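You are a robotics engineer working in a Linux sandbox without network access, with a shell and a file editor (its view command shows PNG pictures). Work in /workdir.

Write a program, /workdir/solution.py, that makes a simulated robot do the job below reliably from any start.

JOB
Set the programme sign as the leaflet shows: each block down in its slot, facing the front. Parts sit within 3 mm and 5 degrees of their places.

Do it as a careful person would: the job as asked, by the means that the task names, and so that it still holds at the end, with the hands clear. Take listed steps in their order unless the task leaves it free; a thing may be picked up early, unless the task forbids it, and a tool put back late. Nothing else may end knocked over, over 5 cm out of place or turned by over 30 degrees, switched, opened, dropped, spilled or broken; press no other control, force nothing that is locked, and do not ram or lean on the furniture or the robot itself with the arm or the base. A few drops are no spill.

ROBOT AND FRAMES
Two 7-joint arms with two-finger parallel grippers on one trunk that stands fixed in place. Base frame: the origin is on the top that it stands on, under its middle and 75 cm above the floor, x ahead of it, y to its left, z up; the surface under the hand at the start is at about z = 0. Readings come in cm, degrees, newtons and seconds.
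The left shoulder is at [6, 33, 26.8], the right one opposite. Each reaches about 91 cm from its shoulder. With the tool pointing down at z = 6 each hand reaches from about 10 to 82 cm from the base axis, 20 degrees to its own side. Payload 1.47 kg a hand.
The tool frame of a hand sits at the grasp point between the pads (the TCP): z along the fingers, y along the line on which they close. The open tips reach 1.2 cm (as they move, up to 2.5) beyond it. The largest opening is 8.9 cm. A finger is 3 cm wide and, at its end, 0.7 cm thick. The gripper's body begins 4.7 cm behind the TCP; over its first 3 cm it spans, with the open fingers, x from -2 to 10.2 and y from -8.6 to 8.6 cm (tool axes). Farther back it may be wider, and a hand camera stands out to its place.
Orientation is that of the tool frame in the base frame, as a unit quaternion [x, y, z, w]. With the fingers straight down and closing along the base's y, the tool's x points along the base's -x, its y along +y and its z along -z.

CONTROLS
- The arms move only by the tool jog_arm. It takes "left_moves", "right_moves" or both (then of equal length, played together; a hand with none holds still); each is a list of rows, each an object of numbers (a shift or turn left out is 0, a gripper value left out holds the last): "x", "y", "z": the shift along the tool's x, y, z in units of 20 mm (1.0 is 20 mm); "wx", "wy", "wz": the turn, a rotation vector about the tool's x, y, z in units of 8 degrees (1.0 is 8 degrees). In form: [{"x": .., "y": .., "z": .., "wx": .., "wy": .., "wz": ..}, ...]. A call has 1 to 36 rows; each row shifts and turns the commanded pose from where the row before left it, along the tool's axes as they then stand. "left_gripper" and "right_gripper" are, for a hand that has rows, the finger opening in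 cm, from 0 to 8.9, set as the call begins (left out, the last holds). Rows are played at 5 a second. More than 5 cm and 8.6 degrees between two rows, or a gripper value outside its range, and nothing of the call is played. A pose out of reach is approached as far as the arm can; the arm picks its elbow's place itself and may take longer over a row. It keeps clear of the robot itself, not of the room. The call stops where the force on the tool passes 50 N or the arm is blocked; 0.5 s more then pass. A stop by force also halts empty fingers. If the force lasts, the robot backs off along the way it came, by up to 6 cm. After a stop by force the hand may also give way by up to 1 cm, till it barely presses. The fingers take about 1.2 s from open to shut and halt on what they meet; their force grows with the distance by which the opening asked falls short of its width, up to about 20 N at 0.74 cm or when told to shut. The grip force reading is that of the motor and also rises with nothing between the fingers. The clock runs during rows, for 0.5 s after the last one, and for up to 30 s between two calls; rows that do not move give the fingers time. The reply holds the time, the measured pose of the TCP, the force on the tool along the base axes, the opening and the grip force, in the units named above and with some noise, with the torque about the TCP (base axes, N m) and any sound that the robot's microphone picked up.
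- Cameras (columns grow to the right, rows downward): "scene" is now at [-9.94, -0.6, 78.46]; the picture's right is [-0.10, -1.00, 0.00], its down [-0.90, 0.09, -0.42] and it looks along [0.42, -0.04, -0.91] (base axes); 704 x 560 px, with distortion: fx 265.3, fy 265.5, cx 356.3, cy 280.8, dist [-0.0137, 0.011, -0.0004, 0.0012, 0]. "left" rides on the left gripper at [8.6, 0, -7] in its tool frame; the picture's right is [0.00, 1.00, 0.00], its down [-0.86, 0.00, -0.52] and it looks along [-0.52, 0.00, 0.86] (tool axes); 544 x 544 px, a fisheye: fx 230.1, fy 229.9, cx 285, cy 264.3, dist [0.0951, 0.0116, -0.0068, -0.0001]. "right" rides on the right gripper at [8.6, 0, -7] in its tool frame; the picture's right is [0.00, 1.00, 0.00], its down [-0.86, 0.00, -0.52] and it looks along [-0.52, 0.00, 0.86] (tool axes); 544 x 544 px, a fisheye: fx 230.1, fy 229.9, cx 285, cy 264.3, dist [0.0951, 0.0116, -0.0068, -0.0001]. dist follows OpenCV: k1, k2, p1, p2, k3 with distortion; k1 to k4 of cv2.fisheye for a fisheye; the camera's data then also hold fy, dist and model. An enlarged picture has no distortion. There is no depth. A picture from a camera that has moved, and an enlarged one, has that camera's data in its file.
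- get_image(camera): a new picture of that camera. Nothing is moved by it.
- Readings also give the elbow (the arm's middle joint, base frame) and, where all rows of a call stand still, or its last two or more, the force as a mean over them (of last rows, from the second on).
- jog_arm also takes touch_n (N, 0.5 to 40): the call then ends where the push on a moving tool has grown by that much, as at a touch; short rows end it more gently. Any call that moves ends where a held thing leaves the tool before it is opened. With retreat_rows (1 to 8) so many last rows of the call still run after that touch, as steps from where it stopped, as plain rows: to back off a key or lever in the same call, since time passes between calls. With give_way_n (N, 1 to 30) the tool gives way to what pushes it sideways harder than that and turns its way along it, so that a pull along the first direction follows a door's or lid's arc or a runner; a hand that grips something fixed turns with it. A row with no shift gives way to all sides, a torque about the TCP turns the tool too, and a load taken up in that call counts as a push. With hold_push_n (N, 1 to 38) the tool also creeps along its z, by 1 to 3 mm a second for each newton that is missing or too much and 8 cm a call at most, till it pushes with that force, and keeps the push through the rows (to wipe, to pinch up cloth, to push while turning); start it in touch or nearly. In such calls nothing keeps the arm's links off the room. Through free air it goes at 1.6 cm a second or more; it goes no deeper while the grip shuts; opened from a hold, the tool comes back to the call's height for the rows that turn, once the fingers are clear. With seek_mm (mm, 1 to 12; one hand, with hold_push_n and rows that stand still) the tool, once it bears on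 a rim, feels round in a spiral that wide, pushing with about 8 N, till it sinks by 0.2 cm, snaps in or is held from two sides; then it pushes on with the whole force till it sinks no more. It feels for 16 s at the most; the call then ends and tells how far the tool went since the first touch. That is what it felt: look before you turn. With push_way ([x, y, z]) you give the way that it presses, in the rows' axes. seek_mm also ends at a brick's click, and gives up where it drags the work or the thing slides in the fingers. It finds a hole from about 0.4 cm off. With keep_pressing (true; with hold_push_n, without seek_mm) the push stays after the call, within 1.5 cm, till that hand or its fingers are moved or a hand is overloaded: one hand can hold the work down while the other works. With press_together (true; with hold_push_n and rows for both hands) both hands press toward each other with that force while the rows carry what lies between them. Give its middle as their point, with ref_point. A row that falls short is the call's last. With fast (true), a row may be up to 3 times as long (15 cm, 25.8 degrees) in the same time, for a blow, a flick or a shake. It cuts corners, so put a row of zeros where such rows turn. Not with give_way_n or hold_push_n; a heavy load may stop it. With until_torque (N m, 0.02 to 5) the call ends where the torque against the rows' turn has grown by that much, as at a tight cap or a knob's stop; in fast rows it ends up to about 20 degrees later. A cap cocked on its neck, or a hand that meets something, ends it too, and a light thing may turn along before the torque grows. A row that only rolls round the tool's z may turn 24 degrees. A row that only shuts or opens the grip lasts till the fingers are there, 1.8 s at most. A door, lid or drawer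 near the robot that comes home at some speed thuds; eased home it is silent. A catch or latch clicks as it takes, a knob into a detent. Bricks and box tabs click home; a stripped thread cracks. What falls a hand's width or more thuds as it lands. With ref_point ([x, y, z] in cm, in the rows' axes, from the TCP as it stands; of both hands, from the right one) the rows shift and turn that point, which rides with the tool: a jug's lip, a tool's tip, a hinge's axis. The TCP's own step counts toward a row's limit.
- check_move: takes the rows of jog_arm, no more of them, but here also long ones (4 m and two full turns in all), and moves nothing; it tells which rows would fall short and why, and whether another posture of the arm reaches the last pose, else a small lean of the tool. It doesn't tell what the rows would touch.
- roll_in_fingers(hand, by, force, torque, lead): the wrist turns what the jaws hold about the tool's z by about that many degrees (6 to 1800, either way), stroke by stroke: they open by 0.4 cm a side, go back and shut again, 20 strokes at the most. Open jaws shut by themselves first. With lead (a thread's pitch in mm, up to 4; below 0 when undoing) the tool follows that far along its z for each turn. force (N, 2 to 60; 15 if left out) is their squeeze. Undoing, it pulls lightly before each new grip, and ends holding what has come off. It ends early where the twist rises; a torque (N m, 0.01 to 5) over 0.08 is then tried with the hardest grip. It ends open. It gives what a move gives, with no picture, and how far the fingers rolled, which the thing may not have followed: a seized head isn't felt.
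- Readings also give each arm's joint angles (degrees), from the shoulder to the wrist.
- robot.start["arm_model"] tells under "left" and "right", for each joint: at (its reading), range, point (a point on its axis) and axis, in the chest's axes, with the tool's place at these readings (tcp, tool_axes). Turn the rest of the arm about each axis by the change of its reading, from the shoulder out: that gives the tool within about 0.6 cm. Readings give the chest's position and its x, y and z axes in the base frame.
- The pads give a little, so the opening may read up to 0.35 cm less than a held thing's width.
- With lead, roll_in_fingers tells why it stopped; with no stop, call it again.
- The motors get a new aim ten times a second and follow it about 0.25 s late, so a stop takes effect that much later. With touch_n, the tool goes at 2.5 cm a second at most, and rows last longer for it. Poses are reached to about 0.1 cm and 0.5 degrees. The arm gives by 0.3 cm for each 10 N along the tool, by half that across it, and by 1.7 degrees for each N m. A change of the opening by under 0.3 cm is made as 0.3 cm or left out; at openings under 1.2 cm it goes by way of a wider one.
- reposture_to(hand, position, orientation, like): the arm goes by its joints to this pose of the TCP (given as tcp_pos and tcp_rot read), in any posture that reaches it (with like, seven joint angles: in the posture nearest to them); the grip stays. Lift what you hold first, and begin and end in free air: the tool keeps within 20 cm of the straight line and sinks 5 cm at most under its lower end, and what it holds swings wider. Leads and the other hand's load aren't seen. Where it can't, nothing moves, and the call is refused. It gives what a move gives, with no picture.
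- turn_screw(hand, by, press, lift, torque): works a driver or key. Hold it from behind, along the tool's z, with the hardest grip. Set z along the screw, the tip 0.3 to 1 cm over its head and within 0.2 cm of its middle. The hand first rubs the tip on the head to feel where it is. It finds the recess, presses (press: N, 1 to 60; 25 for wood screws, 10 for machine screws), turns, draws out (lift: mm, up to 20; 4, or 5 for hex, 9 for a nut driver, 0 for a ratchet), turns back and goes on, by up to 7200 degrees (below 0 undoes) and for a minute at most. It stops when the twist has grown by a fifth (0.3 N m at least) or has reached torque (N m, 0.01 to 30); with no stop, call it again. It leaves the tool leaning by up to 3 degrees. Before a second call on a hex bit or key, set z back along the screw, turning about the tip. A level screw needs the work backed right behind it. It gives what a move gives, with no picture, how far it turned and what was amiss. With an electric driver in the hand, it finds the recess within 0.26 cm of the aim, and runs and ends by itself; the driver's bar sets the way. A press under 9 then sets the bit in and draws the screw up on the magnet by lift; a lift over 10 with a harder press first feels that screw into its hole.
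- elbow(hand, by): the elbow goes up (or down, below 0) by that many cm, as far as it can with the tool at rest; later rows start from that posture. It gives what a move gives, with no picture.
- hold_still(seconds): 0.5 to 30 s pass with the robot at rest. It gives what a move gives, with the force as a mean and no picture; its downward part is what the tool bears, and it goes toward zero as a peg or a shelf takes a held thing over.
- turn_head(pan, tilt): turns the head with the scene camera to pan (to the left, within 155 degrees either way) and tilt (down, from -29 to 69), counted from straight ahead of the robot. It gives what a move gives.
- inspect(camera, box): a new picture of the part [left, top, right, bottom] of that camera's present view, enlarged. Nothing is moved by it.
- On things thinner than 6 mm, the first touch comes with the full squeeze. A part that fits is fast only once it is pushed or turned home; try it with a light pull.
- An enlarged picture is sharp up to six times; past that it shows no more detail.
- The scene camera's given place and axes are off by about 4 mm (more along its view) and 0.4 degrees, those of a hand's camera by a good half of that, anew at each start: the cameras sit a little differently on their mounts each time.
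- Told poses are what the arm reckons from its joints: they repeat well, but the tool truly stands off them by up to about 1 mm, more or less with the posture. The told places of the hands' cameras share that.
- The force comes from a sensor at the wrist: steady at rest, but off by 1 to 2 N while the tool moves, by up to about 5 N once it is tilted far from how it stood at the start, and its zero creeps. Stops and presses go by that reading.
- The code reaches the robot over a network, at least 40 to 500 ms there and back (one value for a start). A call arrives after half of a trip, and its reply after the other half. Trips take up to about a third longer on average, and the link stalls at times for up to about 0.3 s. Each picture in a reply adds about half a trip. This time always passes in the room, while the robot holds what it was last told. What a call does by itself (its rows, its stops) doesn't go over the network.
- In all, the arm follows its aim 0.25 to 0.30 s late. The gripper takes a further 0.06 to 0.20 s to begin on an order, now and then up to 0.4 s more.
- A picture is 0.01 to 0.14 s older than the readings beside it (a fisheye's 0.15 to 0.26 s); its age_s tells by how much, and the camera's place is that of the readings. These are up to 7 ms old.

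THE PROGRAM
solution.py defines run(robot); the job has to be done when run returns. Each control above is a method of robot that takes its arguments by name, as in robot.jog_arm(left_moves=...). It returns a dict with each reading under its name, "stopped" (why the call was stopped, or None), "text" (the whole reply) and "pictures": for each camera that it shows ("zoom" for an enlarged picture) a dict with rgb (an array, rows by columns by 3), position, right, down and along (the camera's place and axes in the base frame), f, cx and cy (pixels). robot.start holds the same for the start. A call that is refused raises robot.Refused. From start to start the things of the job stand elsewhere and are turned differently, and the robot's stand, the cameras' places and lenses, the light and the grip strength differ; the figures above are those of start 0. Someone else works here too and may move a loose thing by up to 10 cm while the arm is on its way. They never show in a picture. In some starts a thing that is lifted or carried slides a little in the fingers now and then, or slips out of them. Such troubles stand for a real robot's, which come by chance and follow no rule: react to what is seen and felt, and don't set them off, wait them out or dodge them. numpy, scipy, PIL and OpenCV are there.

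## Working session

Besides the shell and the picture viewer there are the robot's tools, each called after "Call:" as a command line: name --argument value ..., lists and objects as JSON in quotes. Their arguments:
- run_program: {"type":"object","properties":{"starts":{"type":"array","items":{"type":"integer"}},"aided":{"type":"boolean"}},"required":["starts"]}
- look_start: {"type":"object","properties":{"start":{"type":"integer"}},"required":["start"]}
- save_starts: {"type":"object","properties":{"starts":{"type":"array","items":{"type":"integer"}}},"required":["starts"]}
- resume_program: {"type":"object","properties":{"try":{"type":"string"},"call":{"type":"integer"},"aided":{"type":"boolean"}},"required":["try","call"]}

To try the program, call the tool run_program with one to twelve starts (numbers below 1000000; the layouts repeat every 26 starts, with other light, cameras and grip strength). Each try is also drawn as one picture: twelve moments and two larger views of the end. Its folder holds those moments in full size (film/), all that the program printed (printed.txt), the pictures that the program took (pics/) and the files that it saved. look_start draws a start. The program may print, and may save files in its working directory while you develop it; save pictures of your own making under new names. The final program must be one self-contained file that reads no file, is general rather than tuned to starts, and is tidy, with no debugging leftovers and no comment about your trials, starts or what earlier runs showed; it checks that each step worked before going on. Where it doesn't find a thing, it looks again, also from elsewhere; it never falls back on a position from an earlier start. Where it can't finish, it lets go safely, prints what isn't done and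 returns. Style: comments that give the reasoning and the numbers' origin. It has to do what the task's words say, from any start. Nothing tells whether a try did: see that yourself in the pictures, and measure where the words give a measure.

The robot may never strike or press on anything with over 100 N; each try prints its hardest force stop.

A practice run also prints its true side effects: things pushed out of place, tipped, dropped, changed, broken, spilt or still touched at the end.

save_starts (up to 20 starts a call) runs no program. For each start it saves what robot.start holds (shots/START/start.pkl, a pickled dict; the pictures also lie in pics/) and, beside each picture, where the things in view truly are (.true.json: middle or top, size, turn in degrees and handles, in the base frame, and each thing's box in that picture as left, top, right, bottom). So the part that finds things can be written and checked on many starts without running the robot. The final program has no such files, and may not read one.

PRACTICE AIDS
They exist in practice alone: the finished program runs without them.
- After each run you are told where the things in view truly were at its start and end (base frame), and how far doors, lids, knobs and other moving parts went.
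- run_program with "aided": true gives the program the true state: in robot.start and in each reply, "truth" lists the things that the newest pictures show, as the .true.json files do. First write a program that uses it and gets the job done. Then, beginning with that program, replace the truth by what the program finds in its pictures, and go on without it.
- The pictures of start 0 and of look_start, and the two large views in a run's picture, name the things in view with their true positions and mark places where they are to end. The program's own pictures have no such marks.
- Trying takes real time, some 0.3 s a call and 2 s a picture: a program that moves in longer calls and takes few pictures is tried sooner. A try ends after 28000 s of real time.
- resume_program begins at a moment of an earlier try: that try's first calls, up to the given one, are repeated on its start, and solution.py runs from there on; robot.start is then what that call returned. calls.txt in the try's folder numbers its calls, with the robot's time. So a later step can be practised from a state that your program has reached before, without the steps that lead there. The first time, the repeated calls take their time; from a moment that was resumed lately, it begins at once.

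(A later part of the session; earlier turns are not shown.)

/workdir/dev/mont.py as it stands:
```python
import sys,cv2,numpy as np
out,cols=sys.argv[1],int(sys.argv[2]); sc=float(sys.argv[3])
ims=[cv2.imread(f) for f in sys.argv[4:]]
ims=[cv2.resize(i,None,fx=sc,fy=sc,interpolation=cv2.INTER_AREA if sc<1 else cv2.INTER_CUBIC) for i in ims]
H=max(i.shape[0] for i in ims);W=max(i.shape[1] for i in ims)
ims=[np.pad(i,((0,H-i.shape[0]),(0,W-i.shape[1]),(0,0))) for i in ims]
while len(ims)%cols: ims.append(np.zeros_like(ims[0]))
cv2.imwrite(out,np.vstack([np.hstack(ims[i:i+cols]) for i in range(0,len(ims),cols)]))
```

Call:
run_program --starts '[3,7,15,16,18,23,35,46]' --aided true

```text
start 3: the program ran to its end; ended at 95 s after 55 calls; force stops 0; side effects: none; picture: runs/011_start3/film.png
truly, at the start (base frame, cm): stepped sign stand middle [29.4, -9.9, 3.4], turned -84.0 degrees; letter t block middle [23.3, 14.6, 3.2], turned -90.0 degrees; letter a block middle [20.5, -41.1, 3.2], turned -90.0 degrees; letter l block middle [30.8, 29.1, 3.2], turned -90.0 degrees; letter k block middle [23.3, 26.2, 3.2], turned -90.0 degrees; letter s block middle [38.3, 20.4, 3.2], turned -90.0 degrees; number nine block middle [28.0, -49.8, 3.2], turned -90.0 degrees; colon block middle [20.5, -46.9, 3.2], turned -90.0 degrees; number three block middle [28.0, -32.4, 3.2], turned -90.0 degrees; number zero block middle [35.5, -41.1, 3.2], turned -90.0 degrees; letter t block middle [38.3, 14.6, 3.2], turned -90.0 degrees; letter e block middle [30.8, 23.3, 3.2], turned -90.0 degrees; letter a block middle [20.5, -35.3, 3.2], turned -90.0 degrees; number one block middle [35.5, -35.3, 3.2], turned -90.0 degrees; number one block middle [35.5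, -46.9, 3.2], turned -90.0 degrees; colon block middle [30.8, 11.7, 3.2], turned -90.0 degrees
truly, at the end (base frame, cm): stepped sign stand middle [29.4, -9.9, 3.4], turned -84.0 degrees; letter t block middle [23.3, 14.6, 3.2], turned -90.0 degrees; letter a block middle [20.5, -41.1, 3.2], turned -90.0 degrees; letter l block middle [30.8, 29.1, 3.2], turned -90.0 degrees; letter k block middle [23.3, 26.2, 3.2], turned -90.0 degrees; letter s block middle [38.3, 20.4, 3.2], turned -90.0 degrees; number nine block middle [28.0, -49.8, 3.2], turned -90.0 degrees; number three block middle [28.0, -32.4, 3.2], turned -90.0 degrees; number zero block middle [35.5, -41.1, 3.2], turned -90.0 degrees; letter t block middle [38.3, 14.6, 3.2], turned -90.0 degrees; letter e block middle [30.8, 23.3, 3.2], turned -90.0 degrees; letter a block middle [20.5, -35.3, 3.2], turned -90.0 degrees; number one block middle [35.5, -35.3, 3.2], turned -90.0 degrees; number one block middle [35.5, -46.9, 3.2], turned -90.0 degrees; colon block middle [30.8, 11.7, 3.2], turned -90.0 degrees; number zero block middle [28.0, -44.0, 3.2], turned -90.0 degrees

start 7: the program ran to its end; ended at 84 s after 55 calls; force stops 0; side effects: none; picture: runs/011_start7/film.png
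truly, at the start (base frame, cm): stepped sign stand middle [20.9, 9.4, 3.4], turned -90.0 degrees; letter t block middle [17.8, 34.0, 3.2], turned -89.0 degrees; letter a block middle [16.0, -20.6, 3.2], turned -90.0 degrees; letter l block middle [25.1, 48.6, 3.2], turned -89.0 degrees; letter k block middle [17.7, 45.6, 3.2], turned -89.0 degrees; letter s block middle [32.7, 39.9, 3.2], turned -89.0 degrees; number nine block middle [23.5, -29.2, 3.2], turned -90.0 degrees; colon block middle [16.0, -26.4, 3.2], turned -90.0 degrees; number three block middle [23.4, -11.8, 3.2], turned -90.0 degrees; number zero block middle [31.0, -20.5, 3.2], turned -90.0 degrees; letter t block middle [32.8, 34.1, 3.2], turned -89.0 degrees; letter e block middle [25.2, 42.8, 3.2], turned -89.0 degrees; letter a block middle [16.0, -14.8, 3.2], turned -90.0 degrees; number one block middle [31.0, -14.7, 3.2], turned -90.0 degrees; number one block middle [31.0, -26.3, 3.2], turned -90.0 degrees; colon block middle [25.3, 31.2, 3.2], turned -89.0 degrees
truly, at the end (base frame, cm): stepped sign stand middle [20.9, 9.4, 3.4], turned -90.0 degrees; letter t block middle [17.8, 34.0, 3.2], turned -89.0 degrees; letter a block middle [16.0, -20.6, 3.2], turned -90.0 degrees; letter l block middle [25.1, 48.6, 3.2], turned -89.0 degrees; letter k block middle [17.7, 45.6, 3.2], turned -89.0 degrees; letter s block middle [32.7, 39.9, 3.2], turned -89.0 degrees; number nine block middle [23.5, -29.2, 3.2], turned -90.0 degrees; colon block middle [16.0, -26.4, 3.2], turned -90.0 degrees; number three block middle [23.4, -11.8, 3.2], turned -90.0 degrees; number zero block middle [31.0, -20.5, 3.2], turned -90.0 degrees; letter t block middle [32.8, 34.1, 3.2], turned -89.0 degrees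; letter e block middle [25.2, 42.8, 3.2], turned -89.0 degrees; letter a block middle [16.0, -14.8, 3.2], turned -90.0 degrees; number one block middle [31.0, -14.7, 3.2], turned -90.0 degrees; number one block middle [31.0, -26.3, 3.2], turned -90.0 degrees; colon block middle [25.3, 31.2, 3.2], turned -89.0 degrees

start 15: the program ran to its end; ended at 93 s after 52 calls; force stops 0; side effects: none; picture: runs/011_start15/film.png
truly, at the start (base frame, cm): stepped sign stand middle [24.5, -3.2, 3.4], turned -30.0 degrees; letter t block middle [23.3, 22.9, 3.2], turned -86.0 degrees; letter a block middle [22.0, -31.2, 3.2], turned -90.0 degrees; letter l block middle [29.7, 37.9, 3.2], turned -86.0 degrees; letter k block middle [22.4, 34.5, 3.2], turned -86.0 degrees; letter s block middle [37.8, 29.8, 3.2], turned -86.0 degrees; number nine block middle [29.5, -39.9, 3.2], turned -90.0 degrees; colon block middle [22.0, -37.0, 3.2], turned -90.0 degrees; number three block middle [29.5, -22.5, 3.2], turned -90.0 degrees; number zero block middle [37.0, -31.2, 3.2], turned -90.0 degrees; letter t block middle [38.3, 24.0, 3.2], turned -86.0 degrees; letter e block middle [30.1, 32.1, 3.2], turned -86.0 degrees; letter a block middle [22.0, -25.4, 3.2], turned -90.0 degrees; number one block middle [37.0, -25.4, 3.2], turned -90.0 degrees; number one block middle [37.0, -37.0, 3.2], turned -90.0 degrees; colon block middle [31.0, 20.6, 3.2], turned -86.0 degrees
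truly, at the end (base frame, cm): stepped sign stand middle [24.5, -3.2, 3.4], turned -30.0 degrees; letter t block middle [23.3, 22.9, 3.2], turned -86.0 degrees; letter a block middle [22.0, -31.2, 3.2], turned -90.0 degrees; letter l block middle [29.7, 37.9, 3.2], turned -86.0 degrees; letter k block middle [22.4, 34.5, 3.2], turned -86.0 degrees; letter s block middle [37.8, 29.8, 3.2], turned -86.0 degrees; number nine block middle [29.5, -39.9, 3.2], turned -90.0 degrees; colon block middle [22.0, -37.0, 3.2], turned -90.0 degrees; number three block middle [29.5, -22.5, 3.2], turned -90.0 degrees; number zero block middle [37.0, -31.2, 3.2], turned -90.0 degrees; letter t block middle [38.3, 24.0, 3.2], turned -86.0 degrees; letter e block middle [30.1, 32.1, 3.2], turned -86.0 degrees; letter a block middle [22.0, -25.4, 3.2], turned -90.0 degrees; number one block middle [37.0, -25.4, 3.2], turned -90.0 degrees; number one block middle [37.0, -37.0, 3.2], turned -90.0 degrees; colon block middle [31.0, 20.6, 3.2], turned -86.0 degrees

start 16: the program ran to its end; ended at 78 s after 52 calls; force stops 0; side effects: none; picture: runs/011_start16/film.png
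truly, at the start (base frame, cm): stepped sign stand middle [23.8, -0.5, 3.4], turned 163.0 degrees; letter t block middle [22.7, 23.0, 3.2], turned -84.0 degrees; letter a block middle [21.7, -30.7, 3.2], turned -81.0 degrees; letter l block middle [28.8, 38.2, 3.2], turned -84.0 degrees; letter k block middle [21.6, 34.6, 3.2], turned -84.0 degrees; letter s block middle [37.1, 30.3, 3.2], turned -84.0 degrees; number nine block middle [30.5, -38.1, 3.2], turned -81.0 degrees; colon block middle [22.7, -36.4, 3.2], turned -81.0 degrees; number three block middle [27.8, -20.9, 3.2], turned -81.0 degrees; number zero block middle [36.6, -28.4, 3.2], turned -81.0 degrees; letter t block middle [37.7, 24.5, 3.2], turned -84.0 degrees; letter e block middle [29.3, 32.4, 3.2], turned -84.0 degrees; letter a block middle [20.8, -25.0, 3.2], turned -81.0 degrees; number one block middle [33.4, -21.3, 3.2], turned -95.0 degrees; number one block middle [37.5, -34.1, 3.2], turned -81.0 degrees; colon block middle [30.5, 20.9, 3.2], turned -84.0 degrees
truly, at the end (base frame, cm): stepped sign stand middle [23.8, -0.5, 3.4], turned 163.0 degrees; letter t block middle [22.7, 23.0, 3.2], turned -84.0 degrees; letter a block middle [21.7, -30.7, 3.2], turned -81.0 degrees; letter l block middle [28.8, 38.2, 3.2], turned -84.0 degrees; letter k block middle [21.6, 34.6, 3.2], turned -84.0 degrees; letter s block middle [37.1, 30.3, 3.2], turned -84.0 degrees; number nine block middle [30.5, -38.1, 3.2], turned -81.0 degrees; colon block middle [22.7, -36.4, 3.2], turned -81.0 degrees; number three block middle [27.8, -20.9, 3.2], turned -81.0 degrees; number zero block middle [36.6, -28.4, 3.2], turned -81.0 degrees; letter t block middle [37.7, 24.5, 3.2], turned -84.0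 degrees; letter e block middle [29.3, 32.4, 3.2], turned -84.0 degrees; letter a block middle [20.8, -25.0, 3.2], turned -81.0 degrees; number one block middle [33.4, -21.3, 3.2], turned -95.0 degrees; number one block middle [37.5, -34.1, 3.2], turned -81.0 degrees; colon block middle [30.5, 20.9, 3.2], turned -84.0 degrees

start 18: the program ran to its end; ended at 75 s after 52 calls; force stops 0; side effects: none; picture: runs/011_start18/film.png
truly, at the start (base frame, cm): stepped sign stand middle [24.0, 0.9, 3.4], turned -150.0 degrees; letter t block middle [21.3, 24.7, 3.2], turned -92.0 degrees; letter a block middle [20.3, -29.7, 3.2], turned -94.0 degrees; letter l block middle [29.2, 39.0, 3.2], turned -92.0 degrees; letter k block middle [21.7, 36.3, 3.2], turned -92.0 degrees; letter s block middle [36.5, 30.1, 3.2], turned -92.0 degrees; number nine block middle [27.2, -38.9, 3.2], turned -94.0 degrees; colon block middle [19.9, -35.5, 3.2], turned -94.0 degrees; number three block middle [30.5, -19.7, 3.2], turned 115.0 degrees; number zero block middle [35.3, -30.8, 3.2], turned -94.0 degrees; letter t block middle [36.3, 24.3, 3.2], turned -92.0 degrees; letter e block middle [29.1, 33.2, 3.2], turned -92.0 degrees; letter a block middle [20.7, -23.9, 3.2], turned -94.0 degrees; number one block middle [35.7, -25.0, 3.2], turned -94.0 degrees; number one block middle [34.9, -36.5, 3.2], turned -94.0 degrees; colon block middle [28.7, 21.6, 3.2], turned -92.0 degrees
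truly, at the end (base frame, cm): stepped sign stand middle [24.0, 0.9, 3.4], turned -150.0 degrees; letter t block middle [21.3, 24.7, 3.2], turned -92.0 degrees; letter a block middle [20.3, -29.7, 3.2], turned -94.0 degrees; letter l block middle [29.2, 39.0, 3.2], turned -92.0 degrees; letter k block middle [21.7, 36.3, 3.2], turned -92.0 degrees; letter s block middle [36.5, 30.1, 3.2], turned -92.0 degrees; number nine block middle [27.2, -38.9, 3.2], turned -94.0 degrees; colon block middle [19.9, -35.5, 3.2], turned -94.0 degrees; number three block middle [30.5, -19.7, 3.2], turned 115.0 degrees; number zero block middle [35.3, -30.8, 3.2], turned -94.0 degrees; letter t block middle [36.3, 24.3, 3.2], turned -92.0 degrees; letter e block middle [29.1, 33.2, 3.2], turned -92.0 degrees; letter a block middle [20.7, -23.9, 3.2], turned -94.0 degrees; number one block middle [35.7, -25.0, 3.2], turned -94.0 degrees; number one block middle [34.9, -36.5, 3.2], turned -94.0 degrees; colon block middle [28.7, 21.6, 3.2], turned -92.0 degrees

start 23: the program ran to its end; ended at 86 s after 55 calls; force stops 0; side effects: none; picture: runs/011_start23/film.png
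truly, at the start (base frame, cm): stepped sign stand middle [23.1, -4.2, 3.4], turned -5.0 degrees; letter t block middle [20.8, 20.0, 3.2], turned -91.0 degrees; letter a block middle [20.7, -35.4, 3.2], turned -84.0 degrees; letter l block middle [28.5, 34.3, 3.2], turned -91.0 degrees; letter k block middle [21.0, 31.6, 3.2], turned -91.0 degrees; letter s block middle [35.9, 25.5, 3.2], turned -91.0 degrees; number nine block middle [29.1, -43.2, 3.2], turned -84.0 degrees; colon block middle [21.3, -41.2, 3.2], turned -84.0 degrees; number three block middle [27.2, -25.9, 3.2], turned -84.0 degrees; number zero block middle [35.6, -33.7, 3.2], turned -84.0 degrees; letter t block middle [35.8, 19.7, 3.2], turned -91.0 degrees; letter e block middle [28.4, 28.5, 3.2], turned -91.0 degrees; letter a block middle [20.0, -29.6, 3.2], turned -84.0 degrees; number one block middle [34.9, -28.0, 3.2], turned -84.0 degrees; number one block middle [36.2, -39.5, 3.2], turned -84.0 degrees; colon block middle [28.2, 16.9, 3.2], turned -91.0 degrees
truly, at the end (base frame, cm): stepped sign stand middle [23.1, -4.2, 3.4], turned -5.0 degrees; letter t block middle [20.8, 20.0, 3.2], turned -91.0 degrees; letter a block middle [20.7, -35.4, 3.2], turned -84.0 degrees; letter l block middle [28.5, 34.3, 3.2], turned -91.0 degrees; letter k block middle [21.0, 31.6, 3.2], turned -91.0 degrees; letter s block middle [35.9, 25.5, 3.2], turned -91.0 degrees; number nine block middle [29.1, -43.2, 3.2], turned -84.0 degrees; colon block middle [21.3, -41.2, 3.2], turned -84.0 degrees; number three block middle [27.2, -25.9, 3.2], turned -84.0 degrees; number zero block middle [35.6, -33.7, 3.2], turned -84.0 degrees; letter t block middle [35.8, 19.7, 3.2], turned -91.0 degrees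; letter e block middle [28.4, 28.5, 3.2], turned -91.0 degrees; letter a block middle [20.0, -29.6, 3.2], turned -84.0 degrees; number one block middle [34.9, -28.0, 3.2], turned -84.0 degrees; number one block middle [36.2, -39.5, 3.2], turned -84.0 degrees; colon block middle [28.2, 16.9, 3.2], turned -91.0 degrees

start 35: the program ran to its end; ended at 100 s after 55 calls; force stops 0; side effects: none; picture: runs/011_start35/film.png
truly, at the start (base frame, cm): stepped sign stand middle [25.9, 0.5, 3.4], turned 108.0 degrees; letter t block middle [22.0, 25.4, 3.2], turned -90.0 degrees; letter a block middle [22.3, -30.2, 3.2], turned -92.0 degrees; letter l block middle [29.5, 39.9, 3.2], turned -90.0 degrees; letter k block middle [22.0, 37.0, 3.2], turned -90.0 degrees; letter s block middle [37.0, 31.2, 3.2], turned -90.0 degrees; number nine block middle [29.4, -39.2, 3.2], turned -92.0 degrees; colon block middle [22.0, -36.0, 3.2], turned -92.0 degrees; number three block middle [30.1, -21.8, 3.2], turned -92.0 degrees; number zero block middle [37.3, -30.8, 3.2], turned -92.0 degrees; letter t block middle [37.0, 25.4, 3.2], turned -90.0 degrees; letter e block middle [29.5, 34.1, 3.2], turned -90.0 degrees; letter a block middle [22.5, -24.4, 3.2], turned -92.0 degrees; number one block middle [37.5, -25.0, 3.2], turned -92.0 degrees; number one block middle [37.0, -36.6, 3.2], turned -92.0 degrees; colon block middle [29.5, 22.5, 3.2], turned -90.0 degrees
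truly, at the end (base frame, cm): stepped sign stand middle [25.9, 0.5, 3.4], turned 108.0 degrees; letter t block middle [22.0, 25.4, 3.2], turned -90.0 degrees; letter a block middle [22.3, -30.2, 3.2], turned -92.0 degrees; letter l block middle [29.5, 39.9, 3.2], turned -90.0 degrees; letter k block middle [22.0, 37.0, 3.2], turned -90.0 degrees; letter s block middle [37.0, 31.2, 3.2], turned -90.0 degrees; number nine block middle [29.4, -39.2, 3.2], turned -92.0 degrees; colon block middle [22.0, -36.0, 3.2], turned -92.0 degrees; number three block middle [30.1, -21.8, 3.2], turned -92.0 degrees; number zero block middle [37.3, -30.8, 3.2], turned -92.0 degrees; letter t block middle [37.0, 25.4, 3.2], turned -90.0 degrees; letter e block middle [29.5, 34.1, 3.2], turned -90.0 degrees; letter a block middle [22.5, -24.4, 3.2], turned -92.0 degrees; number one block middle [37.5, -25.0, 3.2], turned -92.0 degrees; number one block middle [37.0, -36.6, 3.2], turned -92.0 degrees; colon block middle [29.5, 22.5, 3.2], turned -90.0 degrees

start 46: the program ran to its end; ended at 89 s after 52 calls; force stops 0; side effects: none; picture: runs/011_start46/film.png
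truly, at the start (base frame, cm): stepped sign stand middle [25.4, -4.1, 3.4], turned -50.0 degrees; letter t block middle [22.0, 20.4, 3.2], turned -90.0 degrees; letter a block middle [22.1, -35.7, 3.2], turned -84.0 degrees; letter l block middle [29.5, 34.9, 3.2], turned -90.0 degrees; letter k block middle [22.0, 32.0, 3.2], turned -90.0 degrees; letter s block middle [37.0, 26.2, 3.2], turned -90.0 degrees; number nine block middle [30.4, -43.5, 3.2], turned -84.0 degrees; colon block middle [22.7, -41.4, 3.2], turned -84.0 degrees; number three block middle [28.6, -26.2, 3.2], turned -84.0 degrees; number zero block middle [37.0, -34.1, 3.2], turned -84.0 degrees; letter t block middle [37.0, 20.4, 3.2], turned -90.0 degrees; letter e block middle [29.5, 29.1, 3.2], turned -90.0 degrees; letter a block middle [21.5, -29.9, 3.2], turned -84.0 degrees; number one block middle [36.4, -28.3, 3.2], turned -84.0 degrees; number one block middle [37.6, -39.8, 3.2], turned -84.0 degrees; colon block middle [29.5, 17.5, 3.2], turned -90.0 degrees
truly, at the end (base frame, cm): stepped sign stand middle [25.4, -4.1, 3.4], turned -50.0 degrees; letter t block middle [22.0, 20.4, 3.2], turned -90.0 degrees; letter a block middle [22.1, -35.7, 3.2], turned -84.0 degrees; letter l block middle [29.5, 34.9, 3.2], turned -90.0 degrees; letter k block middle [22.0, 32.0, 3.2], turned -90.0 degrees; letter s block middle [37.0, 26.2, 3.2], turned -90.0 degrees; number nine block middle [30.4, -43.5, 3.2], turned -84.0 degrees; colon block middle [22.7, -41.4, 3.2], turned -84.0 degrees; number three block middle [28.6, -26.2, 3.2], turned -84.0 degrees; number zero block middle [37.0, -34.1, 3.2], turned -84.0 degrees; letter t block middle [37.0, 20.4, 3.2], turned -90.0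 degrees; letter e block middle [29.5, 29.1, 3.2], turned -90.0 degrees; letter a block middle [21.5, -29.9, 3.2], turned -84.0 degrees; number one block middle [36.4, -28.3, 3.2], turned -84.0 degrees; number one block middle [37.6, -39.8, 3.2], turned -84.0 degrees; colon block middle [29.5, 17.5, 3.2], turned -90.0 degrees
```

```bash
cd /workdir; grep -h refused runs/011_*/printed.txt | cut -c1-200 | sort | uniq -c; for s in 3 7 15 35; do F="$F $(ls runs/011_start$s/pics/*zoom.png | sed -n '1p;2p;3p')"; done; python3 dev/mont.py dev/a.png 3 0.62 $F
```

```text
(no output)
```

View /workdir/dev/a.png

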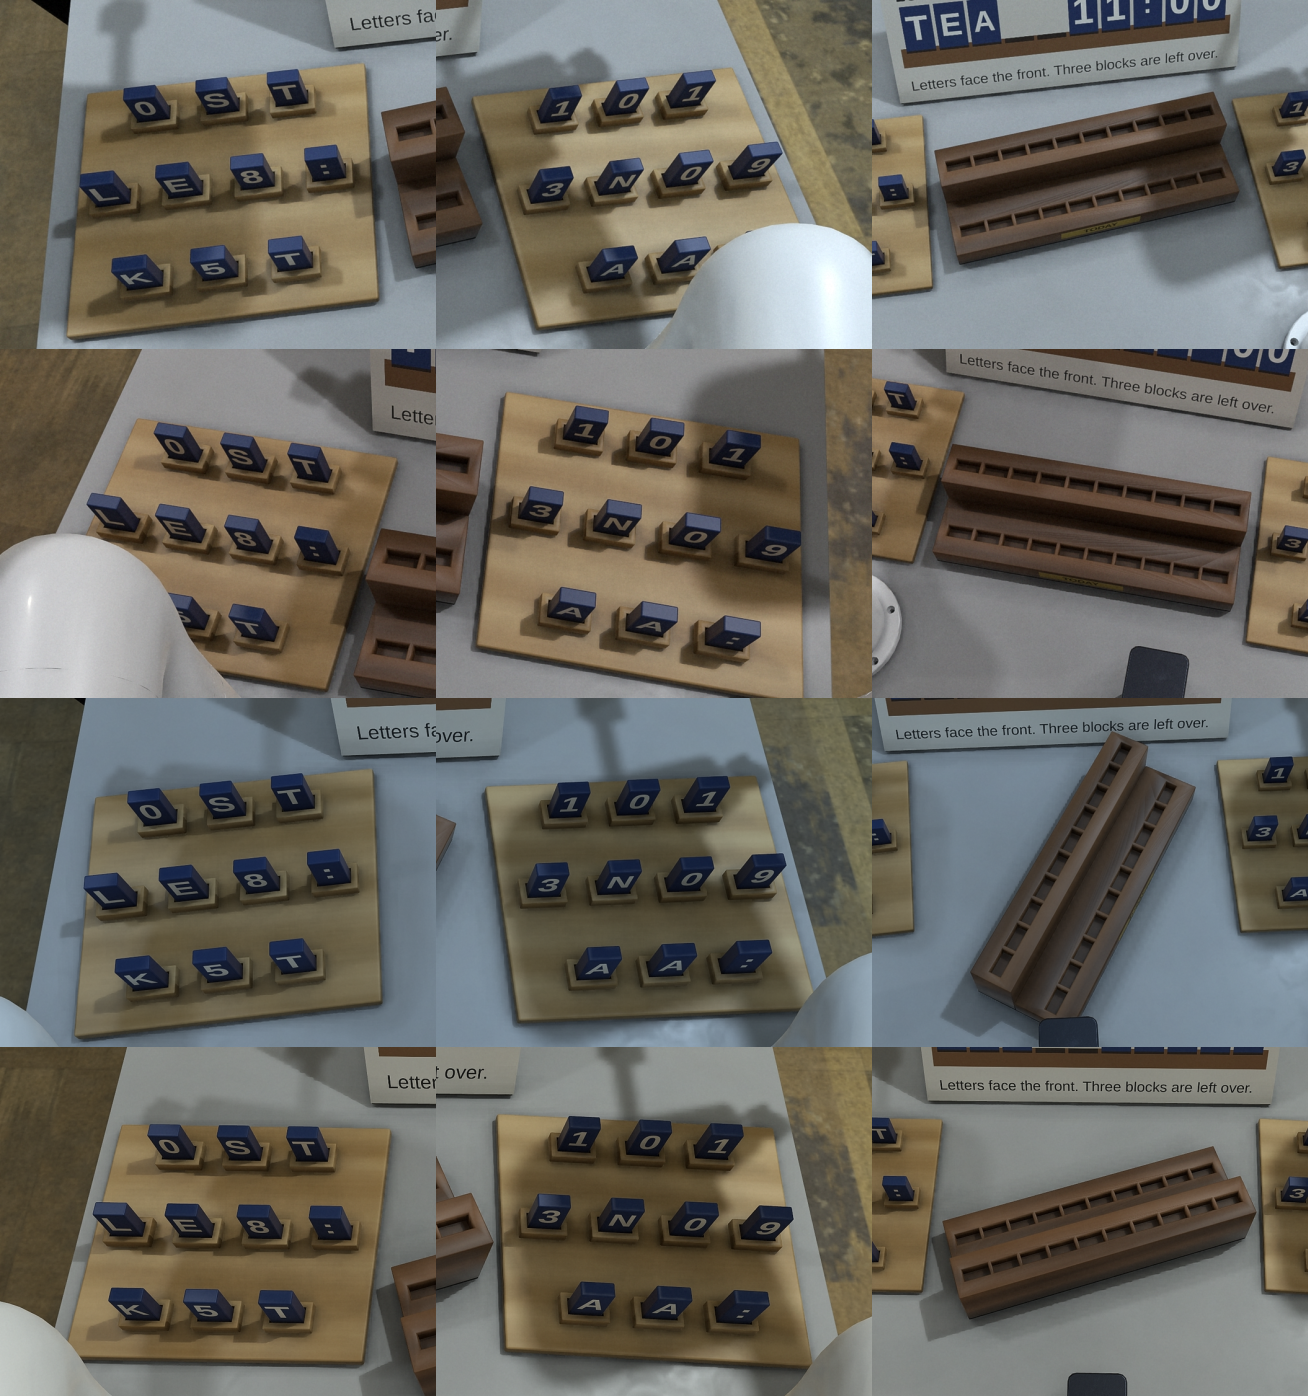

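```bash
cd /workdir; cat > dev/t5.py <<'E'
import sys; sys.path.insert(0,'dev')
from base import *
def white(rgb):
    p=rgb[::3,::3].reshape(-1,3).astype(float); p=p[(p.min(1)>30)&(p.max(1)<250)]
    c=np.log(p)-np.log(p).mean(1,keepdims=True); m=np.zeros(3); w0=p.min(1)**2
    for bw in (.2,.15,.1,.07,.05,.05):
        w=w0*np.exp(-((c-m)**2).sum(1)/(2*bw*bw)); m=w@c/w.sum()
    return np.exp(m)
rows=[]
for s in (3,7,15,16,18,23,35,46):
    log=pickle.load(open(f'runs/011_start{s}/log.pkl','rb'))
    pics=[(k,p) for t,r in log[1:] for k,p in r['pictures'].items()]
    W={}
    for k,p in pics:
        if k!='zoom': W.setdefault(k,[]).append(white(p['rgb']))
    print(s,{k:(np.round(np.mean(v,0),2).tolist(),np.round(np.ptp(v,axis=0).max(),2)) for k,v in W.items()})
    if s not in (7,15,16,46): continue
    out=[]
    idx=[i for i,(k,p) in enumerate(pics) if k=='left']
    for i,cam in ((2,'scene'),(0,'scene'),(idx[0],'left'),(idx[-1],'left')):
        im=cv2.GaussianBlur(pics[i][1]['rgb'].astype(np.float32),(0,0),.8)/W[cam][0]
        r,g,b=im.transpose(2,0,1); m=im.mean(2)+10
        blue=(b-(r+g)/2)/m; brown=((r-g)-.8*(g-b))/m
        v=np.clip(im*1.2,0,255)*.6
        v[blue>.1]=(0,160,160); v[blue>.16]=(0,0,255); v[blue>.3]=(100,100,255); v[(brown>.03)&(r-b>.1*m)]=(160,100,0); v[(brown>.08)&(r-b>.1*m)]=(255,0,0)
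        v=v[:,:,::-1].astype(np.uint8)
        if i==0: v=v[60:420,130:580]
        out.append(cv2.resize(v,(400,340) if cam=='scene' else (340,340),interpolation=cv2.INTER_AREA))
    rows.append(np.hstack(out))
cv2.imwrite('dev/a.png',np.vstack(rows))
E
python3 dev/t5.py
```

```text
3 {'scene': ([0.95, 1.01, 1.05], np.float64(0.0)), 'left': ([0.99, 1.01, 1.0], np.float64(0.01)), 'right': ([0.95, 1.02, 1.04], np.float64(0.01))}
7 {'scene': ([1.0, 1.0, 1.0], np.float64(0.0)), 'left': ([1.02, 0.99, 0.99], np.float64(0.01)), 'right': ([0.99, 0.99, 1.02], np.float64(0.01))}
15 {'scene': ([0.9, 1.01, 1.1], np.float64(0.0)), 'left': ([1.02, 0.99, 0.99], np.float64(0.01)), 'right': ([0.97, 1.0, 1.03], np.float64(0.01))}
16 {'scene': ([1.02, 0.99, 0.99], np.float64(0.0)), 'left': ([0.98, 1.0, 1.02], np.float64(0.0)), 'right': ([0.97, 1.0, 1.02], np.float64(0.01))}
18 {'scene': ([1.03, 1.01, 0.96], np.float64(0.0)), 'left': ([1.09, 1.01, 0.91], np.float64(0.01)), 'right': ([1.04, 1.01, 0.95], np.float64(0.01))}
23 {'scene': ([1.04, 1.01, 0.95], np.float64(0.0)), 'left': ([1.05, 1.01, 0.94], np.float64(0.0)), 'right': ([1.06, 1.01, 0.94], np.float64(0.01))}
35 {'scene': ([0.99, 1.02, 0.99], np.float64(0.0)), 'left': ([0.99, 1.01, 1.0], np.float64(0.01)), 'right': ([1.04, 1.01, 0.95], np.float64(0.01))}
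46 {'scene': ([1.07, 1.01, 0.92], np.float64(0.0)), 'left': ([1.07, 1.01, 0.92], np.float64(0.0)), 'right': ([1.09, 1.01, 0.91], np.float64(0.01))}
```

View /workdir/dev/a.png

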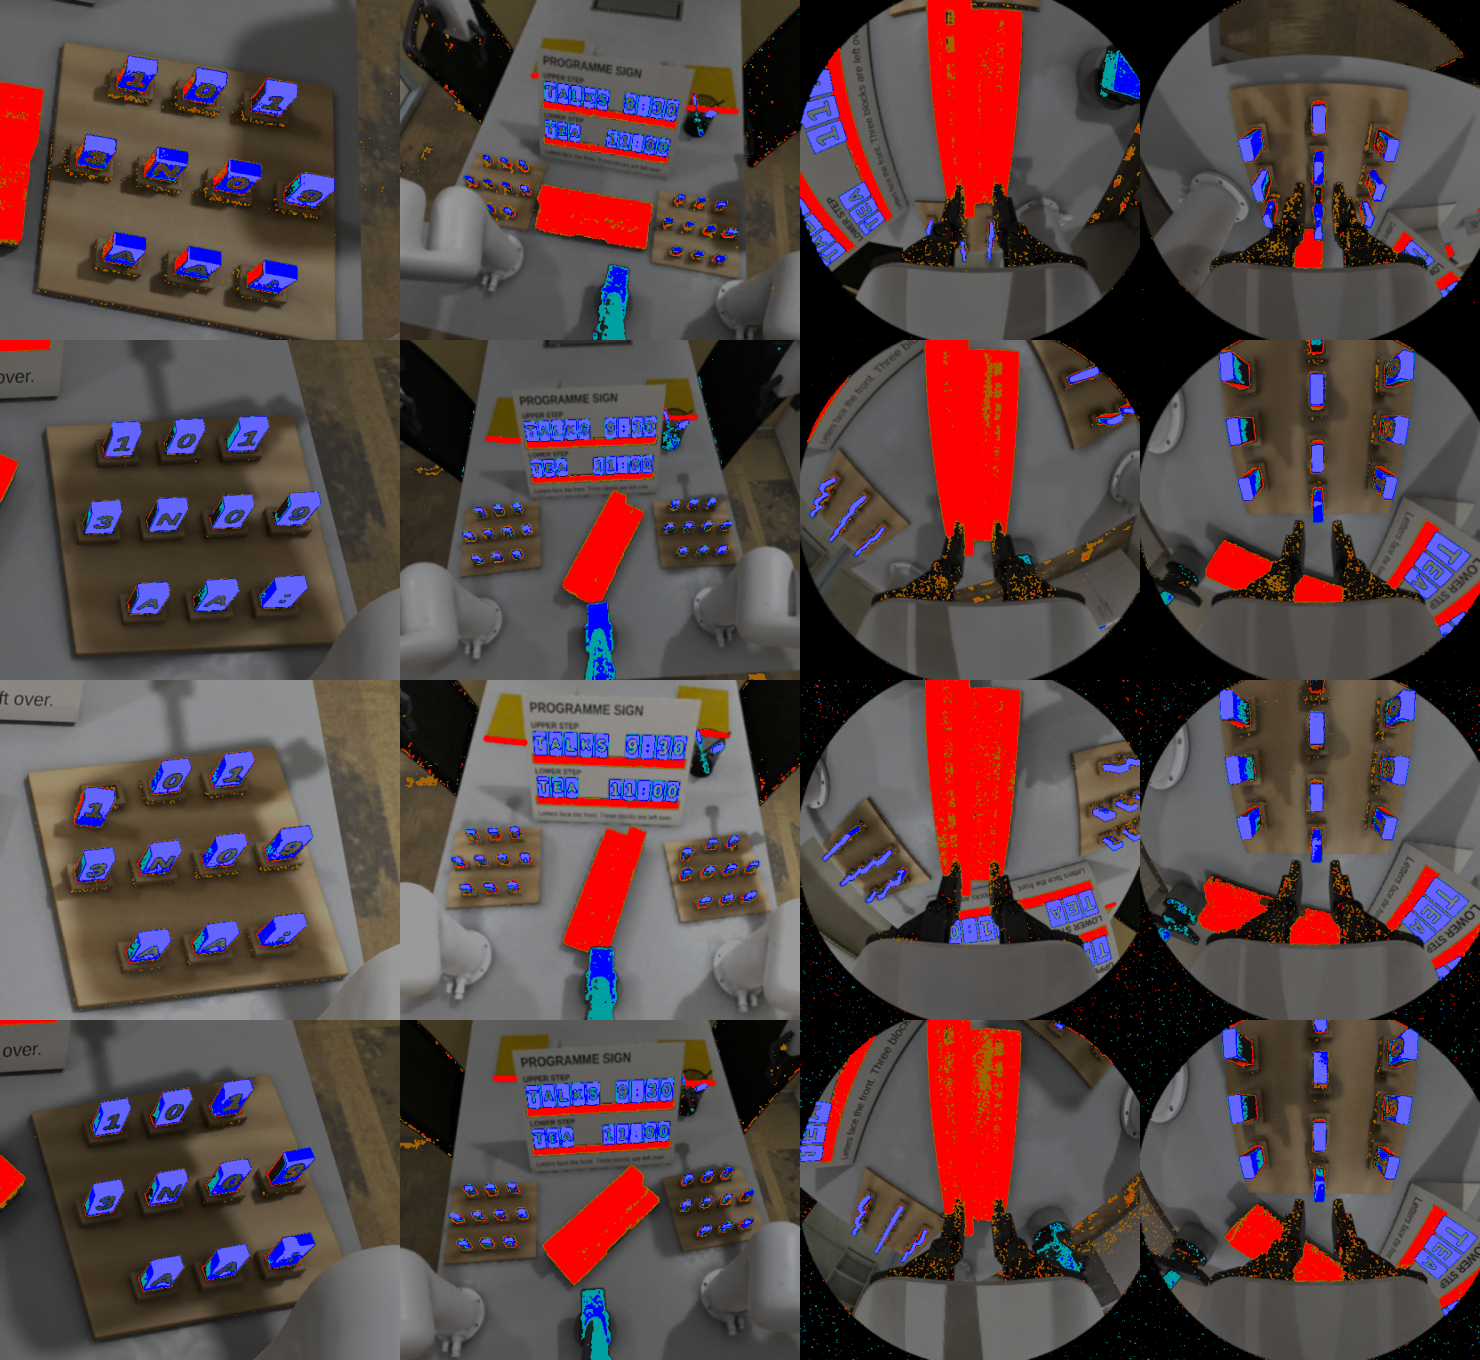

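```bash
cd /workdir; ls; ls dev runs; cat dev/base.py; cat dev/common.py
```

```text
dev
pics
runs
shots
solution.py
start0
dev:
a.png
b.png
base.py
common.py
mont.py
ov.py
ov1.png
ov2.png
t1.py
t2.py
t3.py
t4.py
t5.py

runs:
002_start1
004_start1
005_start1
006_start16
006_start18
006_start24
006_start4
007_start1
008_start1
009_start24
010_start24
011_start15
011_start16
011_start18
011_start23
011_start3
011_start35
011_start46
011_start7
import numpy as np, cv2, pickle
from scipy.spatial.transform import Rotation as Rot

def tool(yaw, tilt=0.0):
    # tool x horizontal direction = yaw (deg)
    R = Rot.from_euler('z', yaw, degrees=True).as_matrix() @ np.diag([1., -1., -1.])
    return R @ Rot.from_euler('y', tilt, degrees=True).as_matrix()

def pose(r, h):
    return np.array(r[h + '_tcp_pos']), Rot.from_quat(r[h + '_tcp_rot']).as_matrix()

def rows_to(p0, R0, p1, R1, step=4.0, astep=8.0):
    rv = Rot.from_matrix(R0.T @ R1).as_rotvec()
    n = max(1, int(np.ceil(max(np.linalg.norm(p1 - p0) / step, np.degrees(np.linalg.norm(rv)) / astep))))
    rows = []
    for i in range(n):
        R = R0 @ Rot.from_rotvec(rv * i / n).as_matrix()
        d = R.T @ (p1 - p0) / n / 2.0
        w = np.degrees(rv) / n / 8.0
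        rows.append(dict(zip(('x', 'y', 'z', 'wx', 'wy', 'wz'), map(float, (*d, *w)))))
    return rows

def project(pic, P):
    P = np.asarray(P, float)
    M = np.array([pic['right'], pic['down'], pic['along']])
    c = (P - pic['position']) @ M.T
    x, y, z = c[..., 0], c[..., 1], c[..., 2]
    fy = pic.get('fy', pic['f'])
    m = pic.get('model')
    if m == 'fisheye':
        r = np.hypot(x, y) + 1e-12
        th = np.arctan2(r, z)
        k = pic['dist']
        s = th * (1 + k[0] * th**2 + k[1] * th**4 + k[2] * th**6 + k[3] * th**8) / r
        u, v = x * s, y * s
    else:
        u, v = x / z, y / z
        if m == 'radial':
            k1, k2, p1, p2, k3 = pic['dist']
            r2 = u * u + v * v
            g = 1 + k1 * r2 + k2 * r2**2 + k3 * r2**3
            u, v = u * g + 2 * p1 * u * v + p2 * (r2 + 2 * u * u), v * g + p1 * (r2 + 2 * v * v) + 2 * p2 * u * v
    return np.stack([pic['f'] * u + pic['cx'], fy * v + pic['cy']], -1)

class Chain:
    def __init__(self, start, h):
        m = start['arm_model'][h]
        self.q0 = np.array(m['at']); self.rng = np.array(m['range'])
        C = np.array(start['chest axes']).T; c = np.array(start['chest position'])
        self.pt = np.array(m['point']) @ C.T + c; self.ax = np.array(m['axis']) @ C.T
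        self.ax /= np.linalg.norm(self.ax, axis=1)[:, None]
        self.tcp = C @ np.array(m['tcp']) + c; self.R = C @ np.array(m['tool_axes']).T
    def fk(self, q):
        R, t = np.eye(3), np.zeros(3); pts = []; axs = []
        for a, p, d in zip(self.ax, self.pt, np.radians(np.asarray(q) - self.q0)):
            pts.append(R @ p + t); axs.append(R @ a)
            Q = Rot.from_rotvec(a * d).as_matrix()
            R, t = R @ Q, R @ (p - Q @ p) + t
        return R @ self.tcp + t, R @ self.R, np.array(pts), np.array(axs)
    def ik(self, p, R, q, free=(0, 1, 3, 4, 5, 6)):
        q = np.array(q, float); free = list(free)
        for _ in range(100):
            p1, R1, pts, axs = self.fk(q)
            e = np.r_[p - p1, 30 * Rot.from_matrix(R @ R1.T).as_rotvec()]
            if np.linalg.norm(e) < 1e-3: break
            J = np.r_[np.cross(axs, p1 - pts).T, 30 * axs.T][:, free]
            d = np.linalg.solve(J.T @ J + 1.0 * np.eye(len(free)), J.T @ e)
            q[free] += np.degrees(d * min(1, 0.3 / np.abs(d).max()))
        return q, np.linalg.norm(e)

class X:
    def __init__(self, robot):
        self.robot = robot; self.r = robot.start; self.log = []; self.out = open('out.txt', 'w', buffering=1)
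        self.truth = robot.start.get('truth')
    def keep(self, r, tag):
        self.log.append((tag, r))
        if 'left_tcp_pos' in r: self.r = r
        if r.get('truth'): self.truth = r['truth']
        return r
    def say(self, h, tag=''):
        r = self.r
        print(tag, 't', r['t'], r[h + '_tcp_pos'], np.round(Rot.from_matrix(np.diag([1,-1,-1]).T @ pose(r,h)[1]).as_euler('xyz', degrees=True), 1), 'F', r.get(h + '_mean force', r[h + '_wrist_force']), 'M', r[h + '_moment'], 'w', r[h + '_grip_width'], r[h + '_grasp_force'], r['stopped'], {k: v for k, v in r.items() if k not in self.robot.start and 'allow' not in k and 'mean' not in k}, file=self.out)
    def go(self, h, p, R, step=4.0, settle=0, **kw):
        p0, R0 = pose(self.r, h)
        self.keep(self.robot.jog_arm(**{h + '_moves': rows_to(p0, R0, np.array(p, float), R, step) + [{'x': 0}] * settle}, **kw), 'go')
        self.say(h, 'go %s' % np.round(p, 2))
    def repo(self, h, p, R, like=None):
        kw = {} if like is None else {'like': [float(v) for v in like]}
        try:
            self.keep(self.robot.reposture_to(hand=h, position=[float(v) for v in p], orientation=[float(v) for v in Rot.from_matrix(R).as_quat()], **kw), 'repo')
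            self.say(h, 'repo'); return True
        except self.robot.Refused as e:
            print('refused', e); return False
    def check(self, h, poses):
        p0, R0 = pose(self.r, h); rows = []
        for p, R in poses:
            p = np.array(p, float)
            rows += rows_to(p0, R0, p, R, 1000, 1000); p0, R0 = p, R
        return self.robot.check_move(**{h + '_moves': rows})
    def img(self, cam):
        self.last = self.keep(self.robot.get_image(camera=cam), 'img')['pictures'][cam]
        return self.last
    def zoom(self, cam, box):
        return self.keep(self.robot.inspect(camera=cam, box=[int(v) for v in box]), 'zoom')['pictures']['zoom']
    def handcam(self, h):
        st = self.robot.start; pic = dict(st['pictures'][h]); p0, R0 = pose(st, h); p, R = pose(self.r, h)
        D = R @ R0.T
        pic['position'] = D @ (pic['position'] - p0) + p
        for k in ('right', 'down', 'along'): pic[k] = D @ pic[k]
        return pic
    def zoom_at(self, cam, P, w):
        pic = self.robot.start['pictures']['scene'] if cam == 'scene' else self.handcam(cam)
        c = project(pic, P); k = .8 if cam == 'scene' else 1
        return self.zoom(cam, [c[0] - w, c[1] - w * k, c[0] + w, c[1] + w * k])
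    def park(self, hands=('left', 'right')):
        for h in hands:
            q = [75, -45, -70, 120, -40, 85, 0]
            self.repo(h, *Chain(self.robot.start, h).fk(q)[:2], q)
    def save(self):
        pickle.dump(self.log, open('log.pkl', 'wb'))

def short(t):
    import re
    if 'every row' in t: return 'OK'
    m = re.search(r'short by ([\d.]+) cm and ([\d.]+)', t)
    j = re.search(r'joint ([\d, ]+) at', t)
    return ('B' if 'body' in t else 'A' if 'other arm' in t else 'J' + j.group(1).replace(', ', '') + ':' if j else 'S' if 'stretched' in t else '?') + m.group(1) + ('*' if 'another posture' in t else '')

def natural(ch, h, p, R):
    s = 1 if h == 'left' else -1
    az = np.degrees(np.arctan2(p[1] - s * 33, p[0] - 6))
    yaw = np.degrees(np.arctan2(R[1, 0], R[0, 0]))
    return ch.ik(np.array(p, float), R, [-s * az, -20, 0, 130, 0, 60, ((yaw - az + 180) % 360 - 180) * s])[0]
```

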